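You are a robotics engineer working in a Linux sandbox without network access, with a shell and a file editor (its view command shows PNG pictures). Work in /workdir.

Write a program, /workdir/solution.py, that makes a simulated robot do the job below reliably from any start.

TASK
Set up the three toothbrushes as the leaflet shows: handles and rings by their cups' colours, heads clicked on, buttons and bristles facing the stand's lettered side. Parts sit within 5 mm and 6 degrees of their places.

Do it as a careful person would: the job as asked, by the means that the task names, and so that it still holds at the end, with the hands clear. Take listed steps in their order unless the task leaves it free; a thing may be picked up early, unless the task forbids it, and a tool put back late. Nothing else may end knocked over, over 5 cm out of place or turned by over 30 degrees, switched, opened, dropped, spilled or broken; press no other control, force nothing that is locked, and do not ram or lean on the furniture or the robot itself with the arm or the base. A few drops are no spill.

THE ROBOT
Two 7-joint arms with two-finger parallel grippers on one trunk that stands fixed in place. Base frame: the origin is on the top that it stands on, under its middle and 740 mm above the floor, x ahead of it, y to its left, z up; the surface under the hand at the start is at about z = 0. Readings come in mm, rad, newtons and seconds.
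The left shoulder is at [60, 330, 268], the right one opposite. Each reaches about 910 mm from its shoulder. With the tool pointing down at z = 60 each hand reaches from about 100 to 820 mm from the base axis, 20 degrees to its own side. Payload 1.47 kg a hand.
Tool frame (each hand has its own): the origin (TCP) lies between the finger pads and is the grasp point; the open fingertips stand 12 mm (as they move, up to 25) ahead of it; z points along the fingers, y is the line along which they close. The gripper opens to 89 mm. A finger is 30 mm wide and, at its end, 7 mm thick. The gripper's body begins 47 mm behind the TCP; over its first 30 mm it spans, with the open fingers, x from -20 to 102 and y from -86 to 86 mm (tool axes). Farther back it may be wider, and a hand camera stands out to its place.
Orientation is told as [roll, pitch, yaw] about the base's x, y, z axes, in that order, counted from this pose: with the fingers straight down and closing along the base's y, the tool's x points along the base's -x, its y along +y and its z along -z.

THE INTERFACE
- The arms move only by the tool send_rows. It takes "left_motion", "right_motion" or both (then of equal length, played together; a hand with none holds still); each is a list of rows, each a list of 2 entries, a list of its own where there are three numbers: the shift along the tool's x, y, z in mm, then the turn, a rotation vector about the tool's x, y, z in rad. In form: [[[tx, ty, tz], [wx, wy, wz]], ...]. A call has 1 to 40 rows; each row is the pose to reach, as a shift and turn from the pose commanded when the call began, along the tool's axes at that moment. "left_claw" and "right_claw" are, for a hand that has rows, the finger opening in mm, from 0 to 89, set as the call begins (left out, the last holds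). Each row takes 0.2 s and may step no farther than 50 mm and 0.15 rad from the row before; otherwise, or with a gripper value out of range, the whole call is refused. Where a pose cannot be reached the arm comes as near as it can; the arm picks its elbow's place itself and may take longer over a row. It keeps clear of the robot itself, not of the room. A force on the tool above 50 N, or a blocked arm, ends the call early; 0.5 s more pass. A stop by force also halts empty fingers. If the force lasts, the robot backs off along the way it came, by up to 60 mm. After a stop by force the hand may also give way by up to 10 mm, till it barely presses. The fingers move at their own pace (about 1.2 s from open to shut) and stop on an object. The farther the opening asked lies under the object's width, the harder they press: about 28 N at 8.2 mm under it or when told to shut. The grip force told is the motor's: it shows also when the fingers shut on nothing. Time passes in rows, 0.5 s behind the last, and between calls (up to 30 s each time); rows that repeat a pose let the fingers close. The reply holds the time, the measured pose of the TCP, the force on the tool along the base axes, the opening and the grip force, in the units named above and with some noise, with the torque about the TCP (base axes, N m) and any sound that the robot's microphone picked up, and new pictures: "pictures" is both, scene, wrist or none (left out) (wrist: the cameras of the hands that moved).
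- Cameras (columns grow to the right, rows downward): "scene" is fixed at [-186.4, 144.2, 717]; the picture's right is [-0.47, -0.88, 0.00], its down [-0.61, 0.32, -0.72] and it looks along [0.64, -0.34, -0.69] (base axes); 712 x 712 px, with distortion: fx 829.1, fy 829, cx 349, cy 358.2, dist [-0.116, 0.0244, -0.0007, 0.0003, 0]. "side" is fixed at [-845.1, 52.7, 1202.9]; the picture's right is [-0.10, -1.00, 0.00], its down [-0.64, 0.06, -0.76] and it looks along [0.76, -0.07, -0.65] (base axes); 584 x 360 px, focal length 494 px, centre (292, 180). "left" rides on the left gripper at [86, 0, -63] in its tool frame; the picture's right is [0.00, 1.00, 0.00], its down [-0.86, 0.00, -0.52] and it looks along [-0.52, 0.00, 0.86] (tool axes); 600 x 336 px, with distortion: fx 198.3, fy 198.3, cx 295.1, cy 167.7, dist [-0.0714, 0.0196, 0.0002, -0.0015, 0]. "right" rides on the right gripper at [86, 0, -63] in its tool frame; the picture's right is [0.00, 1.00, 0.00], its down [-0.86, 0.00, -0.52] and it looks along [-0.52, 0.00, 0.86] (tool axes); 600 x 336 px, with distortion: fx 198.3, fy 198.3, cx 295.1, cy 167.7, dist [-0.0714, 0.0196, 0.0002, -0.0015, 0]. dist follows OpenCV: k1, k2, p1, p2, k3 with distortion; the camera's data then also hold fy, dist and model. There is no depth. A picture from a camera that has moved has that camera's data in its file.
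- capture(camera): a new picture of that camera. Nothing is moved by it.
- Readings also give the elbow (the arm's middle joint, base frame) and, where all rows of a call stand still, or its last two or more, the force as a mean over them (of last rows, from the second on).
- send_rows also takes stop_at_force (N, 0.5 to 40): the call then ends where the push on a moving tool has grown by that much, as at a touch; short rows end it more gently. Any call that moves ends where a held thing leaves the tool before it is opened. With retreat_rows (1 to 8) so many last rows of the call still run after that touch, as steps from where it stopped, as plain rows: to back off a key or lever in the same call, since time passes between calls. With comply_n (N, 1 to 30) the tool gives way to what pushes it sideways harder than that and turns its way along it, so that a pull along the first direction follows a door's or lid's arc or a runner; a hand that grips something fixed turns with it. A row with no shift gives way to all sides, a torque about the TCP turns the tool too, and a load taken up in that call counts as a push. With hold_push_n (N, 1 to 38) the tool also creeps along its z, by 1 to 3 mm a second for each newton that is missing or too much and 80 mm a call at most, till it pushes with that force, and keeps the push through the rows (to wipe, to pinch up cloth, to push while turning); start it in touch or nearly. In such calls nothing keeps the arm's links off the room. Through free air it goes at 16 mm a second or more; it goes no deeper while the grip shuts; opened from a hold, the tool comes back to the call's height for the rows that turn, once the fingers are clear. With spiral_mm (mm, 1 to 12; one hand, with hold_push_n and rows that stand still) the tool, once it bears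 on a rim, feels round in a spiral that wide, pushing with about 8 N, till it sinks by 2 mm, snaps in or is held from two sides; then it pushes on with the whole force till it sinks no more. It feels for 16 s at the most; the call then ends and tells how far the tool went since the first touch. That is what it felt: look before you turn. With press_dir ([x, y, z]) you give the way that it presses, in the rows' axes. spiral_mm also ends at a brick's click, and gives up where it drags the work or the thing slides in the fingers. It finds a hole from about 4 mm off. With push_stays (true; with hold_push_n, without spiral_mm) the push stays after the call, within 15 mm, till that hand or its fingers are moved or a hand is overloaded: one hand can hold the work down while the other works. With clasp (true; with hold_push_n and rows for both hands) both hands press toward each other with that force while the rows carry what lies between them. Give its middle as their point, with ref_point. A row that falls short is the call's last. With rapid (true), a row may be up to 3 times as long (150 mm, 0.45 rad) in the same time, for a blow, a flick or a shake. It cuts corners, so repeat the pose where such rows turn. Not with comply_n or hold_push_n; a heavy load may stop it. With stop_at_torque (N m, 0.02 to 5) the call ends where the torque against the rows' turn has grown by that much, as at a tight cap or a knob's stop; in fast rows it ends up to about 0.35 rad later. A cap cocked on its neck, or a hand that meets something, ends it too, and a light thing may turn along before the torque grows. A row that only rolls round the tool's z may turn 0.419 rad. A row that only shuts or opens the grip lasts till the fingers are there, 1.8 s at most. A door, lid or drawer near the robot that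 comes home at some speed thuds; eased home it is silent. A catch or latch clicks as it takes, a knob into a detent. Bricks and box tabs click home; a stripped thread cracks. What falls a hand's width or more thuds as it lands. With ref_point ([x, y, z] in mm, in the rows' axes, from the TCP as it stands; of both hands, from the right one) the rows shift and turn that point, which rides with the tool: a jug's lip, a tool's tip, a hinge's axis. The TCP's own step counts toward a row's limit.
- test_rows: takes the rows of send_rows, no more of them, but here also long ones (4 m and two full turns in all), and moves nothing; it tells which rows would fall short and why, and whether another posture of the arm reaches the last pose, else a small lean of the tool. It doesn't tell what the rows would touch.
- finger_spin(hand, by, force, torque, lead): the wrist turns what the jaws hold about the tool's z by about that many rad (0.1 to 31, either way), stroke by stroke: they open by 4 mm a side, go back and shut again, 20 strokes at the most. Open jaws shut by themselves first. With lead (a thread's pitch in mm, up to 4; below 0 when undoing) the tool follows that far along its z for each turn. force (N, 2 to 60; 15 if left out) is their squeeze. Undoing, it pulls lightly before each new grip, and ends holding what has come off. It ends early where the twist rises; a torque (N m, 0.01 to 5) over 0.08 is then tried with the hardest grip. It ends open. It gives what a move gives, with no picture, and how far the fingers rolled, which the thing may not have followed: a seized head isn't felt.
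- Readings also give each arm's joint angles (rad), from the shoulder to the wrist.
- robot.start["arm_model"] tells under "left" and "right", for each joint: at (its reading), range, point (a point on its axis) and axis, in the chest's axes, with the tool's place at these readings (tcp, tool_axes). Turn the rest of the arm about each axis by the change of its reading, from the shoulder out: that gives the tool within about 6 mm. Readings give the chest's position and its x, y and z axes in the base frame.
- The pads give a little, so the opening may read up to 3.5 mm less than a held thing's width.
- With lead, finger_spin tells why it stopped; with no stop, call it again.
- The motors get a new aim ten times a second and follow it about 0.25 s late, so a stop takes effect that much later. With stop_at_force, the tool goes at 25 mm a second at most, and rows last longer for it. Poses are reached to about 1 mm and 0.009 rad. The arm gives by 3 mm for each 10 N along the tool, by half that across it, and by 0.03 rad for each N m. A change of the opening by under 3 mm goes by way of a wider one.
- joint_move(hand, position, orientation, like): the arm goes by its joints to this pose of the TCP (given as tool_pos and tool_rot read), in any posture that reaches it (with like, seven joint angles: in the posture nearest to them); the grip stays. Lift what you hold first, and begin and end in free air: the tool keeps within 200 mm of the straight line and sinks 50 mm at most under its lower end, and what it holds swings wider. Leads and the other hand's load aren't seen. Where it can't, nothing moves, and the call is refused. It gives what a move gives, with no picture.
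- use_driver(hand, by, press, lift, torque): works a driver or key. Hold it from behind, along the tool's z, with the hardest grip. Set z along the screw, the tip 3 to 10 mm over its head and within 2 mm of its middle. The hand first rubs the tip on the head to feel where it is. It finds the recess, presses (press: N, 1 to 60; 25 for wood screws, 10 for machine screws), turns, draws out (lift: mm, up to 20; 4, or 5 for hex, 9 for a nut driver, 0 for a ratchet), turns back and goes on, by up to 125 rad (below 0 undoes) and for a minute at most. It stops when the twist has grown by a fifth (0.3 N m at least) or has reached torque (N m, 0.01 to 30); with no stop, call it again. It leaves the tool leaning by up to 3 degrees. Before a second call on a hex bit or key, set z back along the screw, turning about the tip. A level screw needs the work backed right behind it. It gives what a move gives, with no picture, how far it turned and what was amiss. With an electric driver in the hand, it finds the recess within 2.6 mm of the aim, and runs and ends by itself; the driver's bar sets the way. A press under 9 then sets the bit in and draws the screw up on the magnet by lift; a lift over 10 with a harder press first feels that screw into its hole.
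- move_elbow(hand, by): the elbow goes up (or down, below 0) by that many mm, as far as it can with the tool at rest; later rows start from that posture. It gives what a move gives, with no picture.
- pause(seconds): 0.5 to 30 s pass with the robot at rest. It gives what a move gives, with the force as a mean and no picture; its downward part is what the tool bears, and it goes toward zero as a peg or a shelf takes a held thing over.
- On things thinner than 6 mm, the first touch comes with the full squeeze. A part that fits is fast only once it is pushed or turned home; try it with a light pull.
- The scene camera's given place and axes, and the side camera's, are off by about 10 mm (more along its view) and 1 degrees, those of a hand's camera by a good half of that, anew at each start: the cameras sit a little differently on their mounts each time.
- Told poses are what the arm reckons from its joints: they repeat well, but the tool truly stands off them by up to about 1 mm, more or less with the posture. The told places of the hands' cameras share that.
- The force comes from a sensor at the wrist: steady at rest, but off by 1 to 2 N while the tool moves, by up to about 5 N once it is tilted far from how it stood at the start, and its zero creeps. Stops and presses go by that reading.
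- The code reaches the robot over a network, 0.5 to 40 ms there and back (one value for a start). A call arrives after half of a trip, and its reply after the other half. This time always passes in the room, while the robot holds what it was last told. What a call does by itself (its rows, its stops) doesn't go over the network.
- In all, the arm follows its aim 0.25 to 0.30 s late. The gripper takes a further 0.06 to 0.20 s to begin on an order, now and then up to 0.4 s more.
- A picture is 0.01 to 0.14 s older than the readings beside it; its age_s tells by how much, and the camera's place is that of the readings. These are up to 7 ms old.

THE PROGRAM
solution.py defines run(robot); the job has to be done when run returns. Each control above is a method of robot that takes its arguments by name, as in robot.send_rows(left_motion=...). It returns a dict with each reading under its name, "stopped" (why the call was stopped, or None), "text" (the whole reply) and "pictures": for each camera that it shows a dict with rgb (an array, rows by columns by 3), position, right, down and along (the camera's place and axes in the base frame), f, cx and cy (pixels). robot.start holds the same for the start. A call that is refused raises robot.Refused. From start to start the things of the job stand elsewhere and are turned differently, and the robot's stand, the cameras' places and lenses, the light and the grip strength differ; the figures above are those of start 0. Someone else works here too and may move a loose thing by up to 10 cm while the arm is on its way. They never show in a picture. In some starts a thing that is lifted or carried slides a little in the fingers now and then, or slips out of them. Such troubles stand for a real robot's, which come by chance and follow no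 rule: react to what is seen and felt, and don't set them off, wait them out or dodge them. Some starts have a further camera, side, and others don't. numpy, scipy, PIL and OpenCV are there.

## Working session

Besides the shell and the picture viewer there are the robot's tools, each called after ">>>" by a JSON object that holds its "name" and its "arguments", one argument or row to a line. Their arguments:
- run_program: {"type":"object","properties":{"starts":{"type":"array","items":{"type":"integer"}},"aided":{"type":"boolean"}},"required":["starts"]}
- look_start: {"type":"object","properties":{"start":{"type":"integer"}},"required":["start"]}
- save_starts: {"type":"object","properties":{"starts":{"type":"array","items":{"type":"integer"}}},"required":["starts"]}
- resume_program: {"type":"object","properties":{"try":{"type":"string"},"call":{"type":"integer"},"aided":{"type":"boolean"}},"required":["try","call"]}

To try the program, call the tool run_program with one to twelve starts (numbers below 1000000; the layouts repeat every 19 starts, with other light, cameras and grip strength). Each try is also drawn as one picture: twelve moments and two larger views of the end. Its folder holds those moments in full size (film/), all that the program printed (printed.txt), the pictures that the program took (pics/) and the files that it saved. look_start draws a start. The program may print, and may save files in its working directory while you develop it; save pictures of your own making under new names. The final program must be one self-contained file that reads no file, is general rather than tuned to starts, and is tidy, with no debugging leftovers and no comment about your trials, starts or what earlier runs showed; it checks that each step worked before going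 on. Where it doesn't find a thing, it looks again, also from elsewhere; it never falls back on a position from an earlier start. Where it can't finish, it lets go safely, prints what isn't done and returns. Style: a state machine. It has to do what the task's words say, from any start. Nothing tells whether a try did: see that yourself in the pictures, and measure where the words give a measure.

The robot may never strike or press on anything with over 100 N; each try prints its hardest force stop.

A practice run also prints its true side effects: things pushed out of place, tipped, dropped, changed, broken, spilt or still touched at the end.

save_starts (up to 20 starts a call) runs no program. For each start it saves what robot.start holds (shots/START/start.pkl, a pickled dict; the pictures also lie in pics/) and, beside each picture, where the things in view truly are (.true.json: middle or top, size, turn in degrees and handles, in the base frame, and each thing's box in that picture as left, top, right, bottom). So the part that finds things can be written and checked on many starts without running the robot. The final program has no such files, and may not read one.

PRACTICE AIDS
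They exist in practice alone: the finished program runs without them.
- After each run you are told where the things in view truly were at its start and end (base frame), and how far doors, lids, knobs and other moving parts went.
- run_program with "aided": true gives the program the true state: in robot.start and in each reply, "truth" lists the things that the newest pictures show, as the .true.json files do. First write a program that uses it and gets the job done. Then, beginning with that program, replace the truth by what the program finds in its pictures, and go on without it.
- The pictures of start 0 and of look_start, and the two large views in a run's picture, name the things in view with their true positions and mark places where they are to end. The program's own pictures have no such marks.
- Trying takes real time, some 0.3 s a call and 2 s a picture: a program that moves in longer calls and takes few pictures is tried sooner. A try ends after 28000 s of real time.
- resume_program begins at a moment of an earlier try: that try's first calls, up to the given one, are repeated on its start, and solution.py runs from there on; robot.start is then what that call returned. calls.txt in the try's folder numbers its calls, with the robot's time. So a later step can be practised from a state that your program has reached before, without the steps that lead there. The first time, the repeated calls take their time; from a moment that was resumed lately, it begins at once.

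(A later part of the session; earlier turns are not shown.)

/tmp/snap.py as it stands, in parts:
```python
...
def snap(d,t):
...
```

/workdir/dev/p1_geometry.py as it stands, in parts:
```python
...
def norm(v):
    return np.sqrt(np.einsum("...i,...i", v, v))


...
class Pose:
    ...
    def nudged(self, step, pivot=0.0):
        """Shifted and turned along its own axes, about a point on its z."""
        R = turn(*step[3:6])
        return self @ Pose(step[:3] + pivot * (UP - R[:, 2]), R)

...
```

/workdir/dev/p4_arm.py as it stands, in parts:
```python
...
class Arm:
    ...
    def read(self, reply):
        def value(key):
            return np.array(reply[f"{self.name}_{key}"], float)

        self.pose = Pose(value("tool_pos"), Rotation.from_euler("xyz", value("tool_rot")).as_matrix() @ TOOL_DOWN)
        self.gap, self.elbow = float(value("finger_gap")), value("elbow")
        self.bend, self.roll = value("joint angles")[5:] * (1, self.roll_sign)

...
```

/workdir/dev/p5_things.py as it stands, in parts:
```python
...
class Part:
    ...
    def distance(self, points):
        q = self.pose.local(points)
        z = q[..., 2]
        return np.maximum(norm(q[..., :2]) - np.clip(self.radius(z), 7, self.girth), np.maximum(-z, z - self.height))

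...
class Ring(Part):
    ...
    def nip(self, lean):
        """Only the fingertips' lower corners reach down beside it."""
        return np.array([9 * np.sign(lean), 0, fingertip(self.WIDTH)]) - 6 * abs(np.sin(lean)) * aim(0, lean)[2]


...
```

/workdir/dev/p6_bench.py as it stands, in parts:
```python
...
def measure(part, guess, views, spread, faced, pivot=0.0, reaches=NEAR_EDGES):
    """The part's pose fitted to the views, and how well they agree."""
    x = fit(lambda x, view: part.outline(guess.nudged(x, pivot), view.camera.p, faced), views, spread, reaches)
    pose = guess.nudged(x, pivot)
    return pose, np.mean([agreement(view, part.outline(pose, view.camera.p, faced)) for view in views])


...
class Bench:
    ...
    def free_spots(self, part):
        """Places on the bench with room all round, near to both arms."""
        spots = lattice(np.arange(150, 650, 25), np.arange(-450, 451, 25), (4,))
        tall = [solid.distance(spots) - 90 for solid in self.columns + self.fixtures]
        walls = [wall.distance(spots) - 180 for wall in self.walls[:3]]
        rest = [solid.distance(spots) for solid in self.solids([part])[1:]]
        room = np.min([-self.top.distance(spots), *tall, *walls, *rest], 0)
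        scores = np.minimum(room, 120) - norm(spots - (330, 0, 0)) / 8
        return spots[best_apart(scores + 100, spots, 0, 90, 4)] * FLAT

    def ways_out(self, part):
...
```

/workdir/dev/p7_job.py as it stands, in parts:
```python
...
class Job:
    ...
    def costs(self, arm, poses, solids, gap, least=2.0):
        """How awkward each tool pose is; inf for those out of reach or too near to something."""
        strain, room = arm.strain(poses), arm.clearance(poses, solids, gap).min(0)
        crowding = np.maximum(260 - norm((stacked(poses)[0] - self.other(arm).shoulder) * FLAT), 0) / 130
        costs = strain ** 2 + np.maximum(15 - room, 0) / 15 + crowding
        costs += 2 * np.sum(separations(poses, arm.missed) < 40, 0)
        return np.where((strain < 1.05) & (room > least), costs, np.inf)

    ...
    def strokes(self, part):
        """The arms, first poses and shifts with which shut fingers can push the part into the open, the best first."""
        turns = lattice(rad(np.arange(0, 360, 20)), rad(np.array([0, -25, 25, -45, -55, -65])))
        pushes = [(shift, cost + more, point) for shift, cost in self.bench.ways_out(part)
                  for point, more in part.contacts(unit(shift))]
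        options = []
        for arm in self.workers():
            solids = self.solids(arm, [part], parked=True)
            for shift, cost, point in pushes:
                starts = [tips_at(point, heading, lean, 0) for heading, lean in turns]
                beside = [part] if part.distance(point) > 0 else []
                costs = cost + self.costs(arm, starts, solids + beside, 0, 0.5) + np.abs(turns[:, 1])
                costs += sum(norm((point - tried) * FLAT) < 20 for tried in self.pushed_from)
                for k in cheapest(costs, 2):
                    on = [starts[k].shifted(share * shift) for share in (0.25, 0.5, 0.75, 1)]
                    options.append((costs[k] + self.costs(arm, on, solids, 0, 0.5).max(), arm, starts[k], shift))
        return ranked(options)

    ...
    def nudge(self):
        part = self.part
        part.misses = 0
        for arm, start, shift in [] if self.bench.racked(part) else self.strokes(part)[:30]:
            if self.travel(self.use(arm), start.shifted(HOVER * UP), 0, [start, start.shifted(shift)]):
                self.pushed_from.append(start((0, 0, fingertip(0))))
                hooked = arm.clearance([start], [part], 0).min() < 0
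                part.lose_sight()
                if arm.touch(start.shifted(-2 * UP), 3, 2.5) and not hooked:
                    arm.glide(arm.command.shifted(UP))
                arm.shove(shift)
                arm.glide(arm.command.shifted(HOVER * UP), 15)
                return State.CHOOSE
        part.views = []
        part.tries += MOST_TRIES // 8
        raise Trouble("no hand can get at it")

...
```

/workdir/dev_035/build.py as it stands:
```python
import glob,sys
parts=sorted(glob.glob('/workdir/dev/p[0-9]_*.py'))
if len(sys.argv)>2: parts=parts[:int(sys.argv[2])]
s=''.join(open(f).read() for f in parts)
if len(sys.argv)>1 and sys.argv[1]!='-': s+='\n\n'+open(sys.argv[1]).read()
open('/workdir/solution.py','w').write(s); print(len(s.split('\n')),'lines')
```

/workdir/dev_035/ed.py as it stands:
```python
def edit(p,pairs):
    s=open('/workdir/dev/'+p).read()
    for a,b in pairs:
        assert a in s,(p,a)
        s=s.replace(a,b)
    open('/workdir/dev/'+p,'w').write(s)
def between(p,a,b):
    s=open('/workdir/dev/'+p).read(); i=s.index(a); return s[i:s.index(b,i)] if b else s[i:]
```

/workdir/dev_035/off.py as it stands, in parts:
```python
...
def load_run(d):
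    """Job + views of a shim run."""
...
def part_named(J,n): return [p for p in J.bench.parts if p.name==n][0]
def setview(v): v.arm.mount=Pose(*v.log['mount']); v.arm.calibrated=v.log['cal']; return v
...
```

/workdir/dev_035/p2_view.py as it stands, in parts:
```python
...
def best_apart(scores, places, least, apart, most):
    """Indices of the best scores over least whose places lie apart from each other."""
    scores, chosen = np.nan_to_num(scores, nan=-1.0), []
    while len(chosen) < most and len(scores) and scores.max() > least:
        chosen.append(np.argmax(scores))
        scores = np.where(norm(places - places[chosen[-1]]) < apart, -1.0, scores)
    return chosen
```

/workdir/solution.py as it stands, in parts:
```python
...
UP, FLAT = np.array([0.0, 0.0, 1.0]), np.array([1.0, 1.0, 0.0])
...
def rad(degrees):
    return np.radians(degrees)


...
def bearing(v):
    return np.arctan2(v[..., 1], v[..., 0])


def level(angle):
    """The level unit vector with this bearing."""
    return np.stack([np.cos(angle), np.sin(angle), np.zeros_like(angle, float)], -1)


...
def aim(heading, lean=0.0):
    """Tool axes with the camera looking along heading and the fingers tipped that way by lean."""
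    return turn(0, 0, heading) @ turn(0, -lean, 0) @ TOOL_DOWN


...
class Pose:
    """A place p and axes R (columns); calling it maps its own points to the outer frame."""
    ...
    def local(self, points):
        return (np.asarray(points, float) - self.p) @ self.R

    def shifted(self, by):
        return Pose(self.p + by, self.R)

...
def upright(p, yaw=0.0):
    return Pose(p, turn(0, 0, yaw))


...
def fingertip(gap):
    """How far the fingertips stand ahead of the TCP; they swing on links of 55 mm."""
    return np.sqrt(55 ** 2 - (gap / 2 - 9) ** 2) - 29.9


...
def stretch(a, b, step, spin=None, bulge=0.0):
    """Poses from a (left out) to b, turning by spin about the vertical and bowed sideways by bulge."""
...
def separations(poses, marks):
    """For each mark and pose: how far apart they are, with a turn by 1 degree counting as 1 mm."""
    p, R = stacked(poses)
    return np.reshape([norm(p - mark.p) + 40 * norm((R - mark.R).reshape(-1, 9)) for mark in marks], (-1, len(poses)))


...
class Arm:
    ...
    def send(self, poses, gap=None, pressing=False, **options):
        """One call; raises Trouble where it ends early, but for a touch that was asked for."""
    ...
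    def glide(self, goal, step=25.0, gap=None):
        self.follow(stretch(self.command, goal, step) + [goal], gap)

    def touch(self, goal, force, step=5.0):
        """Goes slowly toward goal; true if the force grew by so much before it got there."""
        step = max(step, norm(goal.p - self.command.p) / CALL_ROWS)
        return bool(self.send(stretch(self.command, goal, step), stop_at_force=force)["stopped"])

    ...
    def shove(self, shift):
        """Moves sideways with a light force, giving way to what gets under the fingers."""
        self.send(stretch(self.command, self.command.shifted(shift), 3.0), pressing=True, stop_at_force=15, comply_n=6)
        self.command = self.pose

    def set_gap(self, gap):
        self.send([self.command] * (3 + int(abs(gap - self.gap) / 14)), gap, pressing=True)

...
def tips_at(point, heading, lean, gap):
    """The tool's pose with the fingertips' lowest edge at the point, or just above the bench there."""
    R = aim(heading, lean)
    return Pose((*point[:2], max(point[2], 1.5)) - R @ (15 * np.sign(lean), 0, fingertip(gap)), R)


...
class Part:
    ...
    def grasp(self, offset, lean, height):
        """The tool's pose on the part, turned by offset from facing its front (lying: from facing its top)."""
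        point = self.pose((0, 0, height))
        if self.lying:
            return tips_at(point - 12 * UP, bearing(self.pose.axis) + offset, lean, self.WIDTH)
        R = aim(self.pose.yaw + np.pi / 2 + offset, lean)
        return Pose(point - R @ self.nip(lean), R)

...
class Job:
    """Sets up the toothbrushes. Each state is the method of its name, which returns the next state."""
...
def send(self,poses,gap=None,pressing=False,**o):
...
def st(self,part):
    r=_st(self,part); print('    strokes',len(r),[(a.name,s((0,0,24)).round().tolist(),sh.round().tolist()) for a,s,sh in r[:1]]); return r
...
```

```bash
cd /workdir; cat dev/mk.sh; cat > /tmp/exp.py <<'EOF'
def run(robot):
    J=G['job']=Job(robot); arm=J.arms[1]; part=J.bench.rings['pink']
    def ring():
        r=arm.send([arm.command],pictures='wrist'); T=[t for t in r['truth'] if t['name']=='pink ring']
        return np.array(T[0]['centre'],float) if T else None
    c=np.array([451.,-356,4])
    heading=rad(20); d=level(heading); side=np.cross(UP,d)
    arm.set_gap(42)
    arm.glide(Pose((*c[:2],200),aim(heading)),30)
    for lean in (0,-24,-36,-45,24,36):
        arm.set_gap(42)
        start=tips_at((c+50*side)*FLAT,heading,rad(lean),42)
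        arm.glide(start.shifted(45*UP),30); arm.glide(start.shifted(5*UP),10)
        arm.touch(start.shifted(-12*UP),4,0.7); print('floor',lean,'corner z %.1f'%(arm.pose.p[2]-start.p[2]+1.5))
        arm.glide(start.shifted(45*UP),30)
    for lean in (36,-36):
      for off in (0,-2,2,-4,4,-6,-8):
        part.pose=upright(c*FLAT+off*np.sign(lean)*-1*d,heading-np.pi/2)
        g=part.grasp(0,rad(lean),1.0)
        corner=g((15*np.sign(lean),0,fingertip(22.5)))
        arm.glide(g.shifted(45*UP),30); arm.glide(g.shifted(5*UP),10); arm.glide(g,2.5)
        try:
            arm.set_gap(0); g1=arm.gap
            arm.glide(arm.command.shifted(15*UP),8); g2=arm.gap; arm.glide(g,5)
        except Trouble as t: g1=g2=str(t)[:60]
        arm.set_gap(42); arm.glide(arm.command.shifted(45*UP),30)
        n=ring(); n=c if n is None else n
        print(lean,'ring from corner %.1f'%(((c-corner)@d)*np.sign((g((0,0,25))-corner)@d)),'corner z %.1f'%corner[2],g1,g2,'moved',n-c); c=n
EOF
bash dev/mk.sh; cat /tmp/exp.py >> solution.py
```

```text
#!/bin/bash
# build with shim and extra python lines
cd /workdir; python3 dev/build.py dev/shim.py; for l in "$@"; do echo "$l" >> solution.py; done; python3 -m py_compile solution.py
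2252 lines
```

>>> {"name": "run_program", "arguments": {
  "starts": [2],
  "aided": true
}}

```text
start 2: the program ran to its end; ended at 228 s after 157 calls; force stops 0; side effects: none; picture: runs/042_start2/film.png
truly, at the start (base frame, mm): charging stand middle [375.0, -178.0, 17.0], turned 109.0 degrees; pink toothbrush handle middle [269.0, 78.0, 88.0], turned -15.0 degrees; pink ring middle [451.0, -356.0, 4.0], turned 159.0 degrees; yellow toothbrush handle middle [318.0, 28.0, 88.0], turned -70.0 degrees; yellow ring middle [202.0, -184.0, 4.0], turned -162.0 degrees; teal toothbrush handle middle [219.0, 127.0, 88.0], turned -35.0 degrees; teal ring middle [317.0, -313.0, 4.0], turned 131.0 degrees; brush head middle [592.0, -248.0, 52.0], turned -65.0 degrees; brush head middle [636.0, -291.0, 52.0], turned -30.0 degrees; brush head middle [678.0, -334.0, 52.0], turned -10.0 degrees; leaflet middle [622.0, -42.0, 133.0], turned -41.0 degrees
truly, at the end (base frame, mm): charging stand middle [375.0, -178.0, 17.0], turned 109.0 degrees; pink toothbrush handle middle [269.0, 78.0, 88.0], turned -15.0 degrees; pink ring middle [453.0, -360.0, 4.0], turned 149.0 degrees; yellow toothbrush handle middle [318.0, 28.0, 88.0], turned -70.0 degrees; yellow ring middle [202.0, -184.0, 4.0], turned -162.0 degrees; teal toothbrush handle middle [219.0, 127.0, 88.0], turned -35.0 degrees; teal ring middle [317.0, -313.0, 4.0], turned 131.0 degrees; brush head middle [592.0, -248.0, 52.0], turned -65.0 degrees; brush head middle [636.0, -291.0, 52.0], turned -30.0 degrees; brush head middle [678.0, -334.0, 52.0], turned -10.0 degrees; leaflet middle [622.0, -42.0, 133.0], turned -41.0 degrees
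floor 0 corner z 0.3
floor -24 corner z -0.0
floor -36 corner z 0.0
floor -45 corner z 0.3
floor 24 corner z 0.2
floor 36 corner z 0.2
36 ring from corner 4.9 corner z 1.0 22.4 22.4 moved [0. 0. 0.]
36 ring from corner 2.9 corner z 1.0 22.4 22.4 moved [0. 0. 0.]
36 ring from corner 6.9 corner z 1.0 22.4 22.4 moved [0. 0. 0.]
36 ring from corner 0.9 corner z 1.0 22.4 22.4 moved [0. 0. 0.]
      ! 111.5 stopped in row 3 (right hand): the held thing left the tool; the commanded pose is now the measured one
36 ring from corner 8.9 corner z 1.0 stopped in row 3 (right hand): the held thing left the tool; stopped in row 3 (right hand): the held thing left the tool; moved [ 9. -1.  0.]
36 ring from corner -1.1 corner z 1.0 22.4 22.4 moved [1. 0. 0.]
36 ring from corner -3.1 corner z 1.0 22.4 22.4 moved [-1.  0.  0.]
-36 ring from corner 4.9 corner z 1.0 22.4 22.4 moved [0. 1. 0.]
-36 ring from corner 2.9 corner z 1.0 22.4 22.4 moved [0. 0. 0.]
-36 ring from corner 6.9 corner z 1.0 22.0 22.0 moved [0. 0. 0.]
-36 ring from corner 0.9 corner z 1.0 22.4 22.4 moved [0. 0. 0.]
      ! 199.4 stopped in row 3 (right hand): the held thing left the tool; the commanded pose is now the measured one
-36 ring from corner 8.9 corner z 1.0 stopped in row 3 (right hand): the held thing left the tool; stopped in row 3 (right hand): the held thing left the tool; moved [-8. -4.  0.]
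-36 ring from corner -1.1 corner z 1.0 22.4 22.4 moved [1. 0. 0.]
-36 ring from corner -3.1 corner z 1.0 22.4 22.4 moved [0. 0. 0.]
```

```bash
cd /workdir; sed -n '/^class Pose/,/^def upright/p' dev/p1_geometry.py; sed -n '/^def best_apart/,/^def /p' dev/p*.py | head -16; cat > /tmp/e.py <<'EOF'
exec(open('/workdir/dev/ed.py').read())
edit('p5_things.py',[("""        \"\"\"Only the fingertips' lower corners reach down beside it.\"\"\"
        return np.array([9 * np.sign(lean), 0, fingertip(self.WIDTH)]) - 6 * abs(np.sin(lean)) * aim(0, lean)[2]
""","""        \"\"\"Only the fingertips' lower corners reach down beside it: it goes in the middle of what does.\"\"\"
        inset = 5 / max(np.tan(2 * abs(lean)), 1 / 3)
        edge = np.array([(15 - inset) * np.sign(lean), 0, fingertip(self.WIDTH)])
        return edge - inset * abs(np.sin(lean)) * aim(0, lean)[2]
""")])
edit('p6_bench.py',[("""        \"\"\"Places on the bench with room all round, near to both arms.\"\"\"
""","""        \"\"\"Places on the bench with room all round, near to both arms if may be; each arm reaches some.\"\"\"
"""),("""        scores = np.minimum(room, 120) - norm(spots - (330, 0, 0)) / 8
        return spots[best_apart(scores + 100, spots, 0, 90, 4)] * FLAT
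""","""        scores = 100 + np.minimum(room, 120) - norm(spots - (330, 0, 0)) / 8
        best = set(best_apart(scores, spots, 0, 90, 4))
        for column in self.columns:
            best.update(best_apart(scores * (column.distance(spots) < 555), spots, 0, 90, 2))
        return spots[sorted(best)] * FLAT
""")])
EOF
python3 /tmp/e.py; cat > /tmp/h.py <<'EOF'
exec(open('/tmp/snap.py').read())
def swung(held,tool,a): return held.nudged([0,0,0,*held.R.T@tool.R[:,1]*rad(a)],4)
J,V=load_run('runs/041_start181')
for k in (47,57,58,59,60):
    v=setview(V[k]); part=part_named(J,v.log['part']); held=v.tool@Pose(*v.log['grip'])
    print(k,v.log['state'],[(a,round(float(m[1]),2),round(float(np.degrees(m[0].tilt)))) for a in (-45,-30,-15,0,15,30,45) for m in [measure(part,swung(held,v.tool,a),[v],(2,2,3,.1,.1,.05),0,4)]])
EOF
python3 /tmp/h.py;  python3 dev/pics.py runs/041_start181:47,55,57
```

```text
class Pose:
    """A place p and axes R (columns); calling it maps its own points to the outer frame."""

    def __init__(self, p=(0, 0, 0), R=None):
        self.p = np.array(p, float)
        self.R = np.eye(3) if R is None else R

    def __call__(self, points):
        return np.asarray(points, float) @ self.R.T + self.p

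    def __matmul__(self, other):
        return Pose(self(other.p), self.R @ other.R)

    def inverse(self):
        return Pose(-self.R.T @ self.p, self.R.T)

    def local(self, points):
        return (np.asarray(points, float) - self.p) @ self.R

    def shifted(self, by):
        return Pose(self.p + by, self.R)

    def nudged(self, step, pivot=0.0):
        """Shifted and turned along its own axes, about a point on its z."""
        R = turn(*step[3:6])
        return self @ Pose(step[:3] + pivot * (UP - R[:, 2]), R)

    def spun(self, angle):
        return Pose(self.p, self.R @ turn(0, 0, angle))

    @property
    def axis(self):
        return self.R[:, 2]

    @property
    def tilt(self):
        return np.arccos(np.clip(self.R[2, 2], -1, 1))

    @property
    def yaw(self):
        return bearing(self.R[:, 0])


def upright(p, yaw=0.0):
def best_apart(scores, places, least, apart, most):
    """Indices of the best scores over least whose places lie apart from each other."""
    scores, chosen = np.nan_to_num(scores, nan=-1.0), []
    while len(chosen) < most and len(scores) and scores.max() > least:
        chosen.append(np.argmax(scores))
        scores = np.where(norm(places - places[chosen[-1]]) < apart, -1.0, scores)
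    return chosen


# ----------------------------------------------------------------------------
# The robot's own shape, and things to keep clear of
# ----------------------------------------------------------------------------

UPPER_ARM, FOREARM, FOREARM_BEND = 297.7, 351.2, rad(12.75)
WRIST_OFFSET, WRIST_TO_TCP = 76.0, 247.0
FOREARM_RADII = np.linspace(105, 75, 6)     # from the elbow to the wrist
47 place [(-45, 0.52, 45), (-30, 0.55, 26), (-15, 0.86, 6), (0, 0.86, 2), (15, 0.71, 6), (30, 0.52, 17), (45, 0.3, 49)]
57 place [(-45, 0.09, 45), (-30, 0.09, 31), (-15, 0.33, 15), (0, 0.57, 2), (15, 0.52, 20), (30, 0.61, 39), (45, 0.62, 44)]
58 place [(-45, 0.29, 43), (-30, 0.4, 30), (-15, 0.43, 12), (0, 0.52, 1), (15, 0.62, 16), (30, 0.59, 23), (45, 0.67, 46)]
59 place [(-45, 0.32, 44), (-30, 0.45, 28), (-15, 0.52, 12), (0, 0.62, 2), (15, 0.62, 15), (30, 0.59, 25), (45, 0.64, 46)]
60 place [(-45, 0.32, 42), (-30, 0.38, 30), (-15, 0.52, 13), (0, 0.52, 1), (15, 0.62, 15), (30, 0.59, 24), (45, 0.72, 46)]
```

View /tmp/a.png

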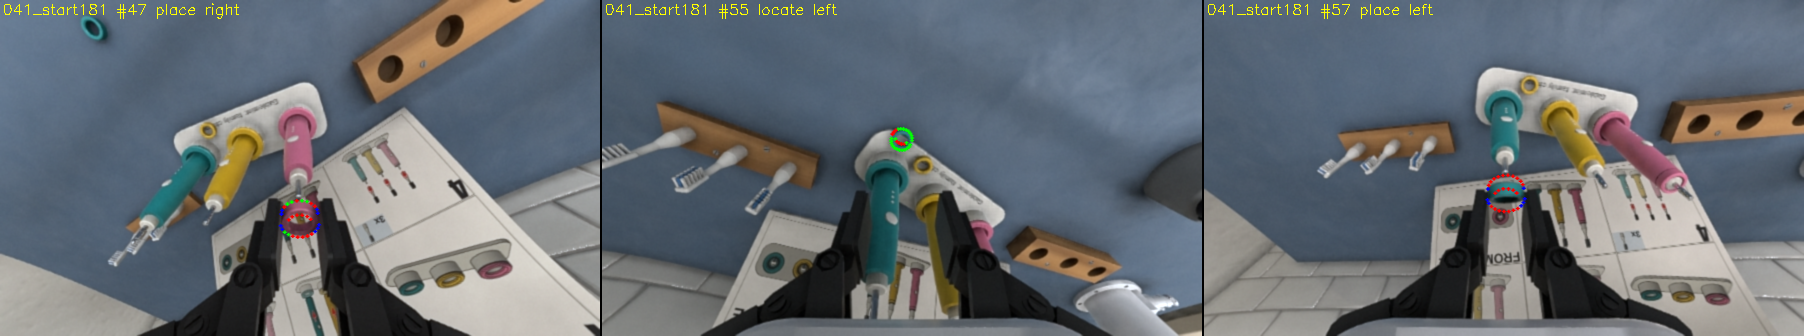

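```bash
cd /workdir; cat > /tmp/exp.py <<'EOF'
def run(robot):
    J=G['job']=Job(robot); arm=J.arms[1]; part=J.bench.rings['pink']
    def ring():
        r=arm.send([arm.command],pictures='wrist'); T=[t for t in r['truth'] if t['name']=='pink ring']
        return (np.array(T[0]['centre'],float),T[0]['tilt']) if T else (None,None)
    c=np.array([451.,-356,4]); st=upright((375,-178,0),rad(109))@Pose((0,6,0))
    out=-st.R[:,1]; heading=bearing(out)
    arm.set_gap(42)
    arm.glide(Pose((*c[:2],200),aim(heading)),30)
    def put(q):
        part.pose=upright(c-4*UP,heading-np.pi/2); arm.set_gap(42)
        g=part.grasp(0,0,1.0); arm.glide(g.shifted(70*UP),30); arm.touch(g,5); arm.set_gap(0); arm.glide(g.shifted(70*UP),30)
        g=g.shifted(st(q)-part.pose.p); arm.glide(g.shifted(60*UP),30); arm.glide(g,10); arm.set_gap(42); arm.glide(g.shifted(70*UP),30)
    for k,(y,lean,mode) in enumerate([(-50,25,'hold'),(-50,45,'hold'),(-50,45,'press'),(-50,25,'press'),(-50,60,'hold'),(-38,25,'hold'),(-38,45,'hold'),(-38,45,'press'),(-38,60,'hold'),(-50,45,'holdcomply')]):
        put((38,y,10)); c,tilt=ring(); c0=c
        arm.set_gap(0)
        p=c+2*UP if y>-45 else (c+3.5*out)*FLAT+6*UP
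        p=p+st.R[:,0]*(1.5 if k%2 else -1.5)
        start=tips_at(p,heading,rad(lean),0)
        arm.glide(start.shifted(65*UP),30)
        hit=arm.touch(start.shifted(-2*UP),3,2.5); z=arm.pose.p[2]-start.p[2]+p[2]
        try:
            P=stretch(arm.command,arm.command.shifted(40*out),3.0)
            if mode=='press':
                arm.glide(arm.command.shifted(-2*UP)); P=stretch(arm.command,arm.command.shifted(40*out-6*UP),3.0)
                r=arm.send(P,pressing=True,stop_at_force=15,comply_n=6)
            else: r=arm.send(P,pressing=True,stop_at_force=15,hold_push_n=6,press_dir=(arm.command.R.T@-UP).tolist(),**({'comply_n':6} if 'comply' in mode else {}))
            txt=(r['stopped'],r['right_ft_force'])
        except Trouble as t: txt=str(t)[:200]
        arm.command=arm.pose; z2=arm.pose.p[2]-start.p[2]+p[2]; went=(arm.pose.p-start.p)@out
        arm.glide(arm.command.shifted(70*UP),15); arm.set_gap(42); arm.glide(Pose(arm.command.p,aim(heading)))
        c,t2=ring()
        print(y,lean,mode,'ring',st.local(c0).round(),tilt,'hit',hit,'z %.1f %.1f went %.0f'%(z,z2,went),txt,'->',st.local(c).round(),t2)
        if st.local(c)[1]>-62:
            part.pose=upright(c-4*UP,heading-np.pi/2); g=part.grasp(0,0,1.0); g=g.shifted(max(10-(c[2]-3),0)*UP)
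            arm.glide(g.shifted(50*UP),30); arm.touch(g,5); arm.set_gap(0); arm.glide(g.shifted(50*UP),30); arm.glide(g.shifted(50*UP+50*out),30);arm.glide(g.shifted(50*out),10); arm.set_gap(42); arm.glide(g.shifted(70*UP+50*out),30); c,_=ring()
EOF
bash dev/mk.sh; cat /tmp/exp.py >> solution.py
```

```text
2257 lines
```

>>> {"name": "run_program", "arguments": {
  "starts": [2],
  "aided": true
}}

```text
start 2: the program crashed; ended at 85 s after 47 calls; force stops 0; side effects: none; picture: runs/043_start2/film.png
truly, at the start (base frame, mm): charging stand middle [375.0, -178.0, 17.0], turned 109.0 degrees; pink toothbrush handle middle [269.0, 78.0, 88.0], turned -15.0 degrees; pink ring middle [451.0, -356.0, 4.0], turned 159.0 degrees; yellow toothbrush handle middle [318.0, 28.0, 88.0], turned -70.0 degrees; yellow ring middle [202.0, -184.0, 4.0], turned -162.0 degrees; teal toothbrush handle middle [219.0, 127.0, 88.0], turned -35.0 degrees; teal ring middle [317.0, -313.0, 4.0], turned 131.0 degrees; brush head middle [592.0, -248.0, 52.0], turned -65.0 degrees; brush head middle [636.0, -291.0, 52.0], turned -30.0 degrees; brush head middle [678.0, -334.0, 52.0], turned -10.0 degrees; leaflet middle [622.0, -42.0, 133.0], turned -41.0 degrees
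truly, at the end (base frame, mm): charging stand middle [375.0, -178.0, 17.0], turned 109.0 degrees; pink toothbrush handle middle [269.0, 78.0, 88.0], turned -15.0 degrees; pink ring middle [409.0, -126.0, 8.0], turned 154.0 degrees; yellow toothbrush handle middle [318.0, 28.0, 88.0], turned -70.0 degrees; yellow ring middle [202.0, -184.0, 4.0], turned -162.0 degrees; teal toothbrush handle middle [219.0, 127.0, 88.0], turned -35.0 degrees; teal ring middle [317.0, -313.0, 4.0], turned 131.0 degrees; brush head middle [592.0, -248.0, 52.0], turned -65.0 degrees; brush head middle [636.0, -291.0, 52.0], turned -30.0 degrees; brush head middle [678.0, -334.0, 52.0], turned -10.0 degrees; leaflet middle [622.0, -42.0, 133.0], turned -41.0 degrees
-50 25 hold ring [-211.   33.    4.] 0 hit True z 6.6 5.8 went 40 (None, [-0.7, -1.1, 5.9]) -> [-212.   -7.    4.] 0
Traceback (most recent call last):
  File "solution.py", line 2276, in run
    arm.glide(start.shifted(65*UP),30)
    ~~~~~~~~~^^^^^^^^^^^^^^^^^^^^^^^^^
  File "solution.py", line 564, in glide
    self.follow(stretch(self.command, goal, step) + [goal], gap)
    ~~~~~~~~~~~^^^^^^^^^^^^^^^^^^^^^^^^^^^^^^^^^^^^^^^^^^^^^^^^^
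  File "solution.py", line 2255, in follow2
    return _follow2(self,poses,gap,in_free_air)
  File "solution.py", line 2166, in follow
    return _follow(self,poses,gap,in_free_air)
  File "solution.py", line 551, in follow
    raise Bump(f"the {self.name} wrist bends the wrong way")
<run_path>.Bump: the right wrist bends the wrong way
```

```bash
cd /workdir; python3 - <<'EOF'
s=open('/tmp/exp.py').read()
s=s.replace("out=-st.R[:,1]; heading=bearing(out)","out=st.R[:,1]; heading=bearing(-out)")
s=s.replace("    def put(q):\n","    arm.glide(Pose((*c[:2],120),aim(heading)),30); c,_=ring()\n    def put(q):\n")
s=s.replace("put((38,y,10))","put((38,-y-12,10))").replace("rad(lean),0)","rad(-lean),0)").replace("if st.local(c)[1]>-62:","if st.local(c)[1]<50:")
s=s.replace("(-50,60,'hold')","(-50,55,'hold')").replace("(-38,60,'hold')","(-38,55,'hold')")
open('/tmp/exp.py','w').write(s)
EOF
bash dev/mk.sh; cat /tmp/exp.py >> solution.py
```

```text
2257 lines
```

>>> {"name": "run_program", "arguments": {
  "starts": [2],
  "aided": true
}}

```text
start 2: the program crashed; ended at 66 s after 38 calls; force stops 0; side effects: none; picture: runs/044_start2/film.png
truly, at the start (base frame, mm): charging stand middle [375.0, -178.0, 17.0], turned 109.0 degrees; pink toothbrush handle middle [269.0, 78.0, 88.0], turned -15.0 degrees; pink ring middle [451.0, -356.0, 4.0], turned 159.0 degrees; yellow toothbrush handle middle [318.0, 28.0, 88.0], turned -70.0 degrees; yellow ring middle [202.0, -184.0, 4.0], turned -162.0 degrees; teal toothbrush handle middle [219.0, 127.0, 88.0], turned -35.0 degrees; teal ring middle [317.0, -313.0, 4.0], turned 131.0 degrees; brush head middle [592.0, -248.0, 52.0], turned -65.0 degrees; brush head middle [636.0, -291.0,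 52.0], turned -30.0 degrees; brush head middle [678.0, -334.0, 52.0], turned -10.0 degrees; leaflet middle [622.0, -42.0, 133.0], turned -41.0 degrees
truly, at the end (base frame, mm): charging stand middle [375.0, -178.0, 17.0], turned 109.0 degrees; pink toothbrush handle middle [269.0, 78.0, 88.0], turned -15.0 degrees; pink ring middle [319.0, -157.0, 9.0], turned 150.0 degrees; yellow toothbrush handle middle [318.0, 28.0, 88.0], turned -70.0 degrees; yellow ring middle [202.0, -184.0, 4.0], turned -162.0 degrees; teal toothbrush handle middle [219.0, 127.0, 88.0], turned -35.0 degrees; teal ring middle [317.0, -313.0, 4.0], turned 131.0 degrees; brush head middle [592.0, -248.0, 52.0], turned -65.0 degrees; brush head middle [636.0, -291.0, 52.0], turned -30.0 degrees; brush head middle [678.0, -334.0, 52.0], turned -10.0 degrees; leaflet middle [622.0, -42.0, 133.0], turned -41.0 degrees
-50 25 hold ring [37. 40.  9.] 31 hit True z 6.1 5.8 went 37 (None, [1.7, 1.4, 5.9]) -> [36. 78.  4.] 0
      ! 63.8 right hand out of reach, approached as far as the arm can: row 4 (row 4: the arm would meet the other arm; short by 1.0 
Traceback (most recent call last):
  File "solution.py", line 2277, in run
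    arm.glide(start.shifted(65*UP),30)
    ~~~~~~~~~^^^^^^^^^^^^^^^^^^^^^^^^^
  File "solution.py", line 564, in glide
    self.follow(stretch(self.command, goal, step) + [goal], gap)
    ~~~~~~~~~~~^^^^^^^^^^^^^^^^^^^^^^^^^^^^^^^^^^^^^^^^^^^^^^^^^
  File "solution.py", line 2255, in follow2
    return _follow2(self,poses,gap,in_free_air)
  File "solution.py", line 2166, in follow
    return _follow(self,poses,gap,in_free_air)
  File "solution.py", line 548, in follow
    self.send(leg, gap)
    ~~~~~~~~~^^^^^^^^^^
  File "solution.py", line 2066, in send
    return _send(self,poses,gap,pressing,**o)
  File "solution.py", line 538, in send
    raise Bump(f"the {self.name} hand fell short of its aim")
<run_path>.Bump: the right hand fell short of its aim
```

```bash
cd /workdir; python3 - <<'EOF'
s=open('/tmp/exp.py').read()
s=s.replace("    arm.set_gap(42)\n    arm.glide(Pose((*c[:2],200)","    L=J.arms[0]; L.glide(Pose((400,450,320),L.command.R),40)\n    arm.set_gap(42)\n    arm.glide(Pose((*c[:2],200)",1)
s=s.replace("(-50,25,'hold'),","").replace("(-50,55,'hold'),","").replace("(-38,55,'hold'),","(-38,25,'press'),")
open('/tmp/exp.py','w').write(s)
EOF
bash dev/mk.sh; cat /tmp/exp.py >> solution.py; grep -c 'L.glide' solution.py
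```

```text
2257 lines
1
```

>>> {"name": "run_program", "arguments": {
  "starts": [2],
  "aided": true
}}

```text
start 2: the program crashed; ended at 9 s after 5 calls; force stops 1, the hardest at 50 N; side effects: none; picture: runs/045_start2/film.png
truly, at the start (base frame, mm): charging stand middle [375.0, -178.0, 17.0], turned 109.0 degrees; pink toothbrush handle middle [269.0, 78.0, 88.0], turned -15.0 degrees; pink ring middle [451.0, -356.0, 4.0], turned 159.0 degrees; yellow toothbrush handle middle [318.0, 28.0, 88.0], turned -70.0 degrees; yellow ring middle [202.0, -184.0, 4.0], turned -162.0 degrees; teal toothbrush handle middle [219.0, 127.0, 88.0], turned -35.0 degrees; teal ring middle [317.0, -313.0, 4.0], turned 131.0 degrees; brush head middle [592.0, -248.0, 52.0], turned -65.0 degrees; brush head middle [636.0, -291.0, 52.0], turned -30.0 degrees; brush head middle [678.0, -334.0, 52.0], turned -10.0 degrees; leaflet middle [622.0, -42.0, 133.0], turned -41.0 degrees
truly, at the end (base frame, mm): charging stand middle [375.0, -178.0, 17.0], turned 109.0 degrees; pink toothbrush handle middle [269.0, 78.0, 88.0], turned -15.0 degrees; pink ring middle [451.0, -356.0, 4.0], turned 159.0 degrees; yellow toothbrush handle middle [318.0, 28.0, 88.0], turned -70.0 degrees; yellow ring middle [202.0, -184.0, 4.0], turned -162.0 degrees; teal toothbrush handle middle [219.0, 127.0, 88.0], turned -35.0 degrees; teal ring middle [317.0, -313.0, 4.0], turned 131.0 degrees; brush head middle [592.0, -248.0, 52.0], turned -65.0 degrees; brush head middle [636.0, -291.0, 52.0], turned -30.0 degrees; brush head middle [678.0, -334.0, 52.0], turned -10.0 degrees; leaflet middle [622.0, -42.0, 133.0], turned -41.0 degrees
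      ! 4.1 stopped in row 4 (left hand): the force on the tool passed its limit at 50 N (the readings are from after the stop); the
Traceback (most recent call last):
  File "solution.py", line 2264, in run
    L=J.arms[0]; L.glide(Pose((400,450,320),L.command.R),40)
                 ~~~~~~~^^^^^^^^^^^^^^^^^^^^^^^^^^^^^^^^^^^^
  File "solution.py", line 564, in glide
    self.follow(stretch(self.command, goal, step) + [goal], gap)
    ~~~~~~~~~~~^^^^^^^^^^^^^^^^^^^^^^^^^^^^^^^^^^^^^^^^^^^^^^^^^
  File "solution.py", line 2255, in follow2
    return _follow2(self,poses,gap,in_free_air)
  File "solution.py", line 2166, in follow
    return _follow(self,poses,gap,in_free_air)
  File "solution.py", line 548, in follow
    self.send(leg, gap)
    ~~~~~~~~~^^^^^^^^^^
  File "solution.py", line 2066, in send
    return _send(self,poses,gap,pressing,**o)
  File "solution.py", line 532, in send
    raise (Bump if "blocked" in stopped or "limit" in stopped else Trouble)(stopped)
<run_path>.Bump: stopped in row 4 (left hand): the force on the tool passed its limit at 50 N (the readings are from after the stop); the commanded pose is now the measured one
```

```bash
cd /workdir; sed -i 's/Pose((400,450,320),L.command.R)/Pose((340,170,300),aim(rad(35)))/' /tmp/exp.py; bash dev/mk.sh; cat /tmp/exp.py >> solution.py
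```

```text
2257 lines
```

>>> {"name": "run_program", "arguments": {
  "starts": [2],
  "aided": true
}}

```text
start 2: the program crashed; ended at 137 s after 72 calls; force stops 1, the hardest at 68 N; side effects: tb pink ring is still touched; picture: runs/046_start2/film.png
truly, at the start (base frame, mm): charging stand middle [375.0, -178.0, 17.0], turned 109.0 degrees; pink toothbrush handle middle [269.0, 78.0, 88.0], turned -15.0 degrees; pink ring middle [451.0, -356.0, 4.0], turned 159.0 degrees; yellow toothbrush handle middle [318.0, 28.0, 88.0], turned -70.0 degrees; yellow ring middle [202.0, -184.0, 4.0], turned -162.0 degrees; teal toothbrush handle middle [219.0, 127.0, 88.0], turned -35.0 degrees; teal ring middle [317.0, -313.0, 4.0], turned 131.0 degrees; brush head middle [592.0, -248.0, 52.0], turned -65.0 degrees; brush head middle [636.0, -291.0, 52.0], turned -30.0 degrees; brush head middle [678.0, -334.0, 52.0], turned -10.0 degrees; leaflet middle [622.0, -42.0, 133.0], turned -41.0 degrees
truly, at the end (base frame, mm): charging stand middle [375.0, -178.0, 17.0], turned 109.0 degrees; pink toothbrush handle middle [269.0, 78.0, 88.0], turned -15.0 degrees; pink ring middle [333.0, -152.0, 64.0], turned 159.0 degrees; yellow toothbrush handle middle [318.0, 28.0, 88.0], turned -70.0 degrees; yellow ring middle [202.0, -184.0, 4.0], turned -162.0 degrees; teal toothbrush handle middle [219.0, 127.0, 88.0], turned -35.0 degrees; teal ring middle [317.0, -313.0, 4.0], turned 131.0 degrees; brush head middle [592.0, -248.0, 52.0], turned -65.0 degrees; brush head middle [636.0, -291.0, 52.0], turned -30.0 degrees; brush head middle [678.0, -334.0, 52.0], turned -10.0 degrees; leaflet middle [622.0, -42.0, 133.0], turned -41.0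 degrees
-50 45 hold ring [37. 41.  9.] 29 hit True z 7.5 6.3 went 39 (None, [-0.6, 1.2, 4.8]) -> [36. 82.  4.] 0
-50 45 press ring [38. 40.  9.] 31 hit True z 8.3 6.3 went 38 (None, [0.7, 1.1, 7.2]) -> [39. 81.  4.] 0
-50 25 press ring [38. 40.  9.] 32 hit True z 6.0 5.1 went 38 (None, [1.7, 1.3, 6.7]) -> [38. 82.  4.] 0
      ! 134.8 stopped in row 7 (right hand): the force on the tool passed its limit at 68 N (the readings are from after the stop); th
Traceback (most recent call last):
  File "solution.py", line 2273, in run
    put((38,-y-12,10)); c,tilt=ring(); c0=c
    ~~~^^^^^^^^^^^^^^^
  File "solution.py", line 2271, in put
    g=g.shifted(st(q)-part.pose.p); arm.glide(g.shifted(60*UP),30); arm.glide(g,10); arm.set_gap(42); arm.glide(g.shifted(70*UP),30)
                                                                    ~~~~~~~~~^^^^^^
  File "solution.py", line 564, in glide
    self.follow(stretch(self.command, goal, step) + [goal], gap)
    ~~~~~~~~~~~^^^^^^^^^^^^^^^^^^^^^^^^^^^^^^^^^^^^^^^^^^^^^^^^^
  File "solution.py", line 2255, in follow2
    return _follow2(self,poses,gap,in_free_air)
  File "solution.py", line 2166, in follow
    return _follow(self,poses,gap,in_free_air)
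  File "solution.py", line 548, in follow
    self.send(leg, gap)
    ~~~~~~~~~^^^^^^^^^^
  File "solution.py", line 2066, in send
    return _send(self,poses,gap,pressing,**o)
  File "solution.py", line 532, in send
    raise (Bump if "blocked" in stopped or "limit" in stopped else Trouble)(stopped)
<run_path>.Bump: stopped in row 7 (right hand): the force on the tool passed its limit at 68 N (the readings are from after the stop); the commanded pose is now the measured one
```

```bash
cd /workdir; cat > /tmp/e.py <<'EOF'
exec(open('/workdir/dev/ed.py').read())
edit('p7_job.py',[("""                costs = cost + self.costs(arm, starts, solids + beside, 0, 0.5) + np.abs(turns[:, 1])
                costs += sum(norm((point - tried) * FLAT) < 20 for tried in self.pushed_from)
""","""                costs = cost + self.costs(arm, starts, solids + beside, 0, 0.5) + np.abs(turns[:, 1]) / 2
                costs += sum(norm((point - tried((0, 0, fingertip(0)))) * FLAT) < 20 for tried in self.pushed_from)
                costs += np.sum(separations(starts, self.pushed_from) < 20, 0)
"""),("""                self.pushed_from.append(start((0, 0, fingertip(0))))
""","""                self.pushed_from.append(start)
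"""),("""                if arm.touch(start.shifted(-2 * UP), 3, 2.5) and not hooked:
                    arm.glide(arm.command.shifted(UP))
                arm.shove(shift)
""","""                touched = arm.touch(start.shifted(-2 * UP), 3, 2.5)
                # Fingertips in a ring's hole follow it down; else they keep off what they have met.
                arm.glide(arm.command.shifted((-2 if hooked else touched) * UP))
                arm.shove(shift - 6 * hooked * UP)
""")])
EOF
python3 /tmp/e.py; python3 dev/build.py -; awk 'length>120' solution.py; python3 -m py_compile solution.py; python3 -m pyflakes solution.py 2>&1 | head; mkdir -p dev_047; cp dev/p*.py dev/shim.py dev_047/
```

```text
2048 lines
python3.13: No module named pyflakes
```

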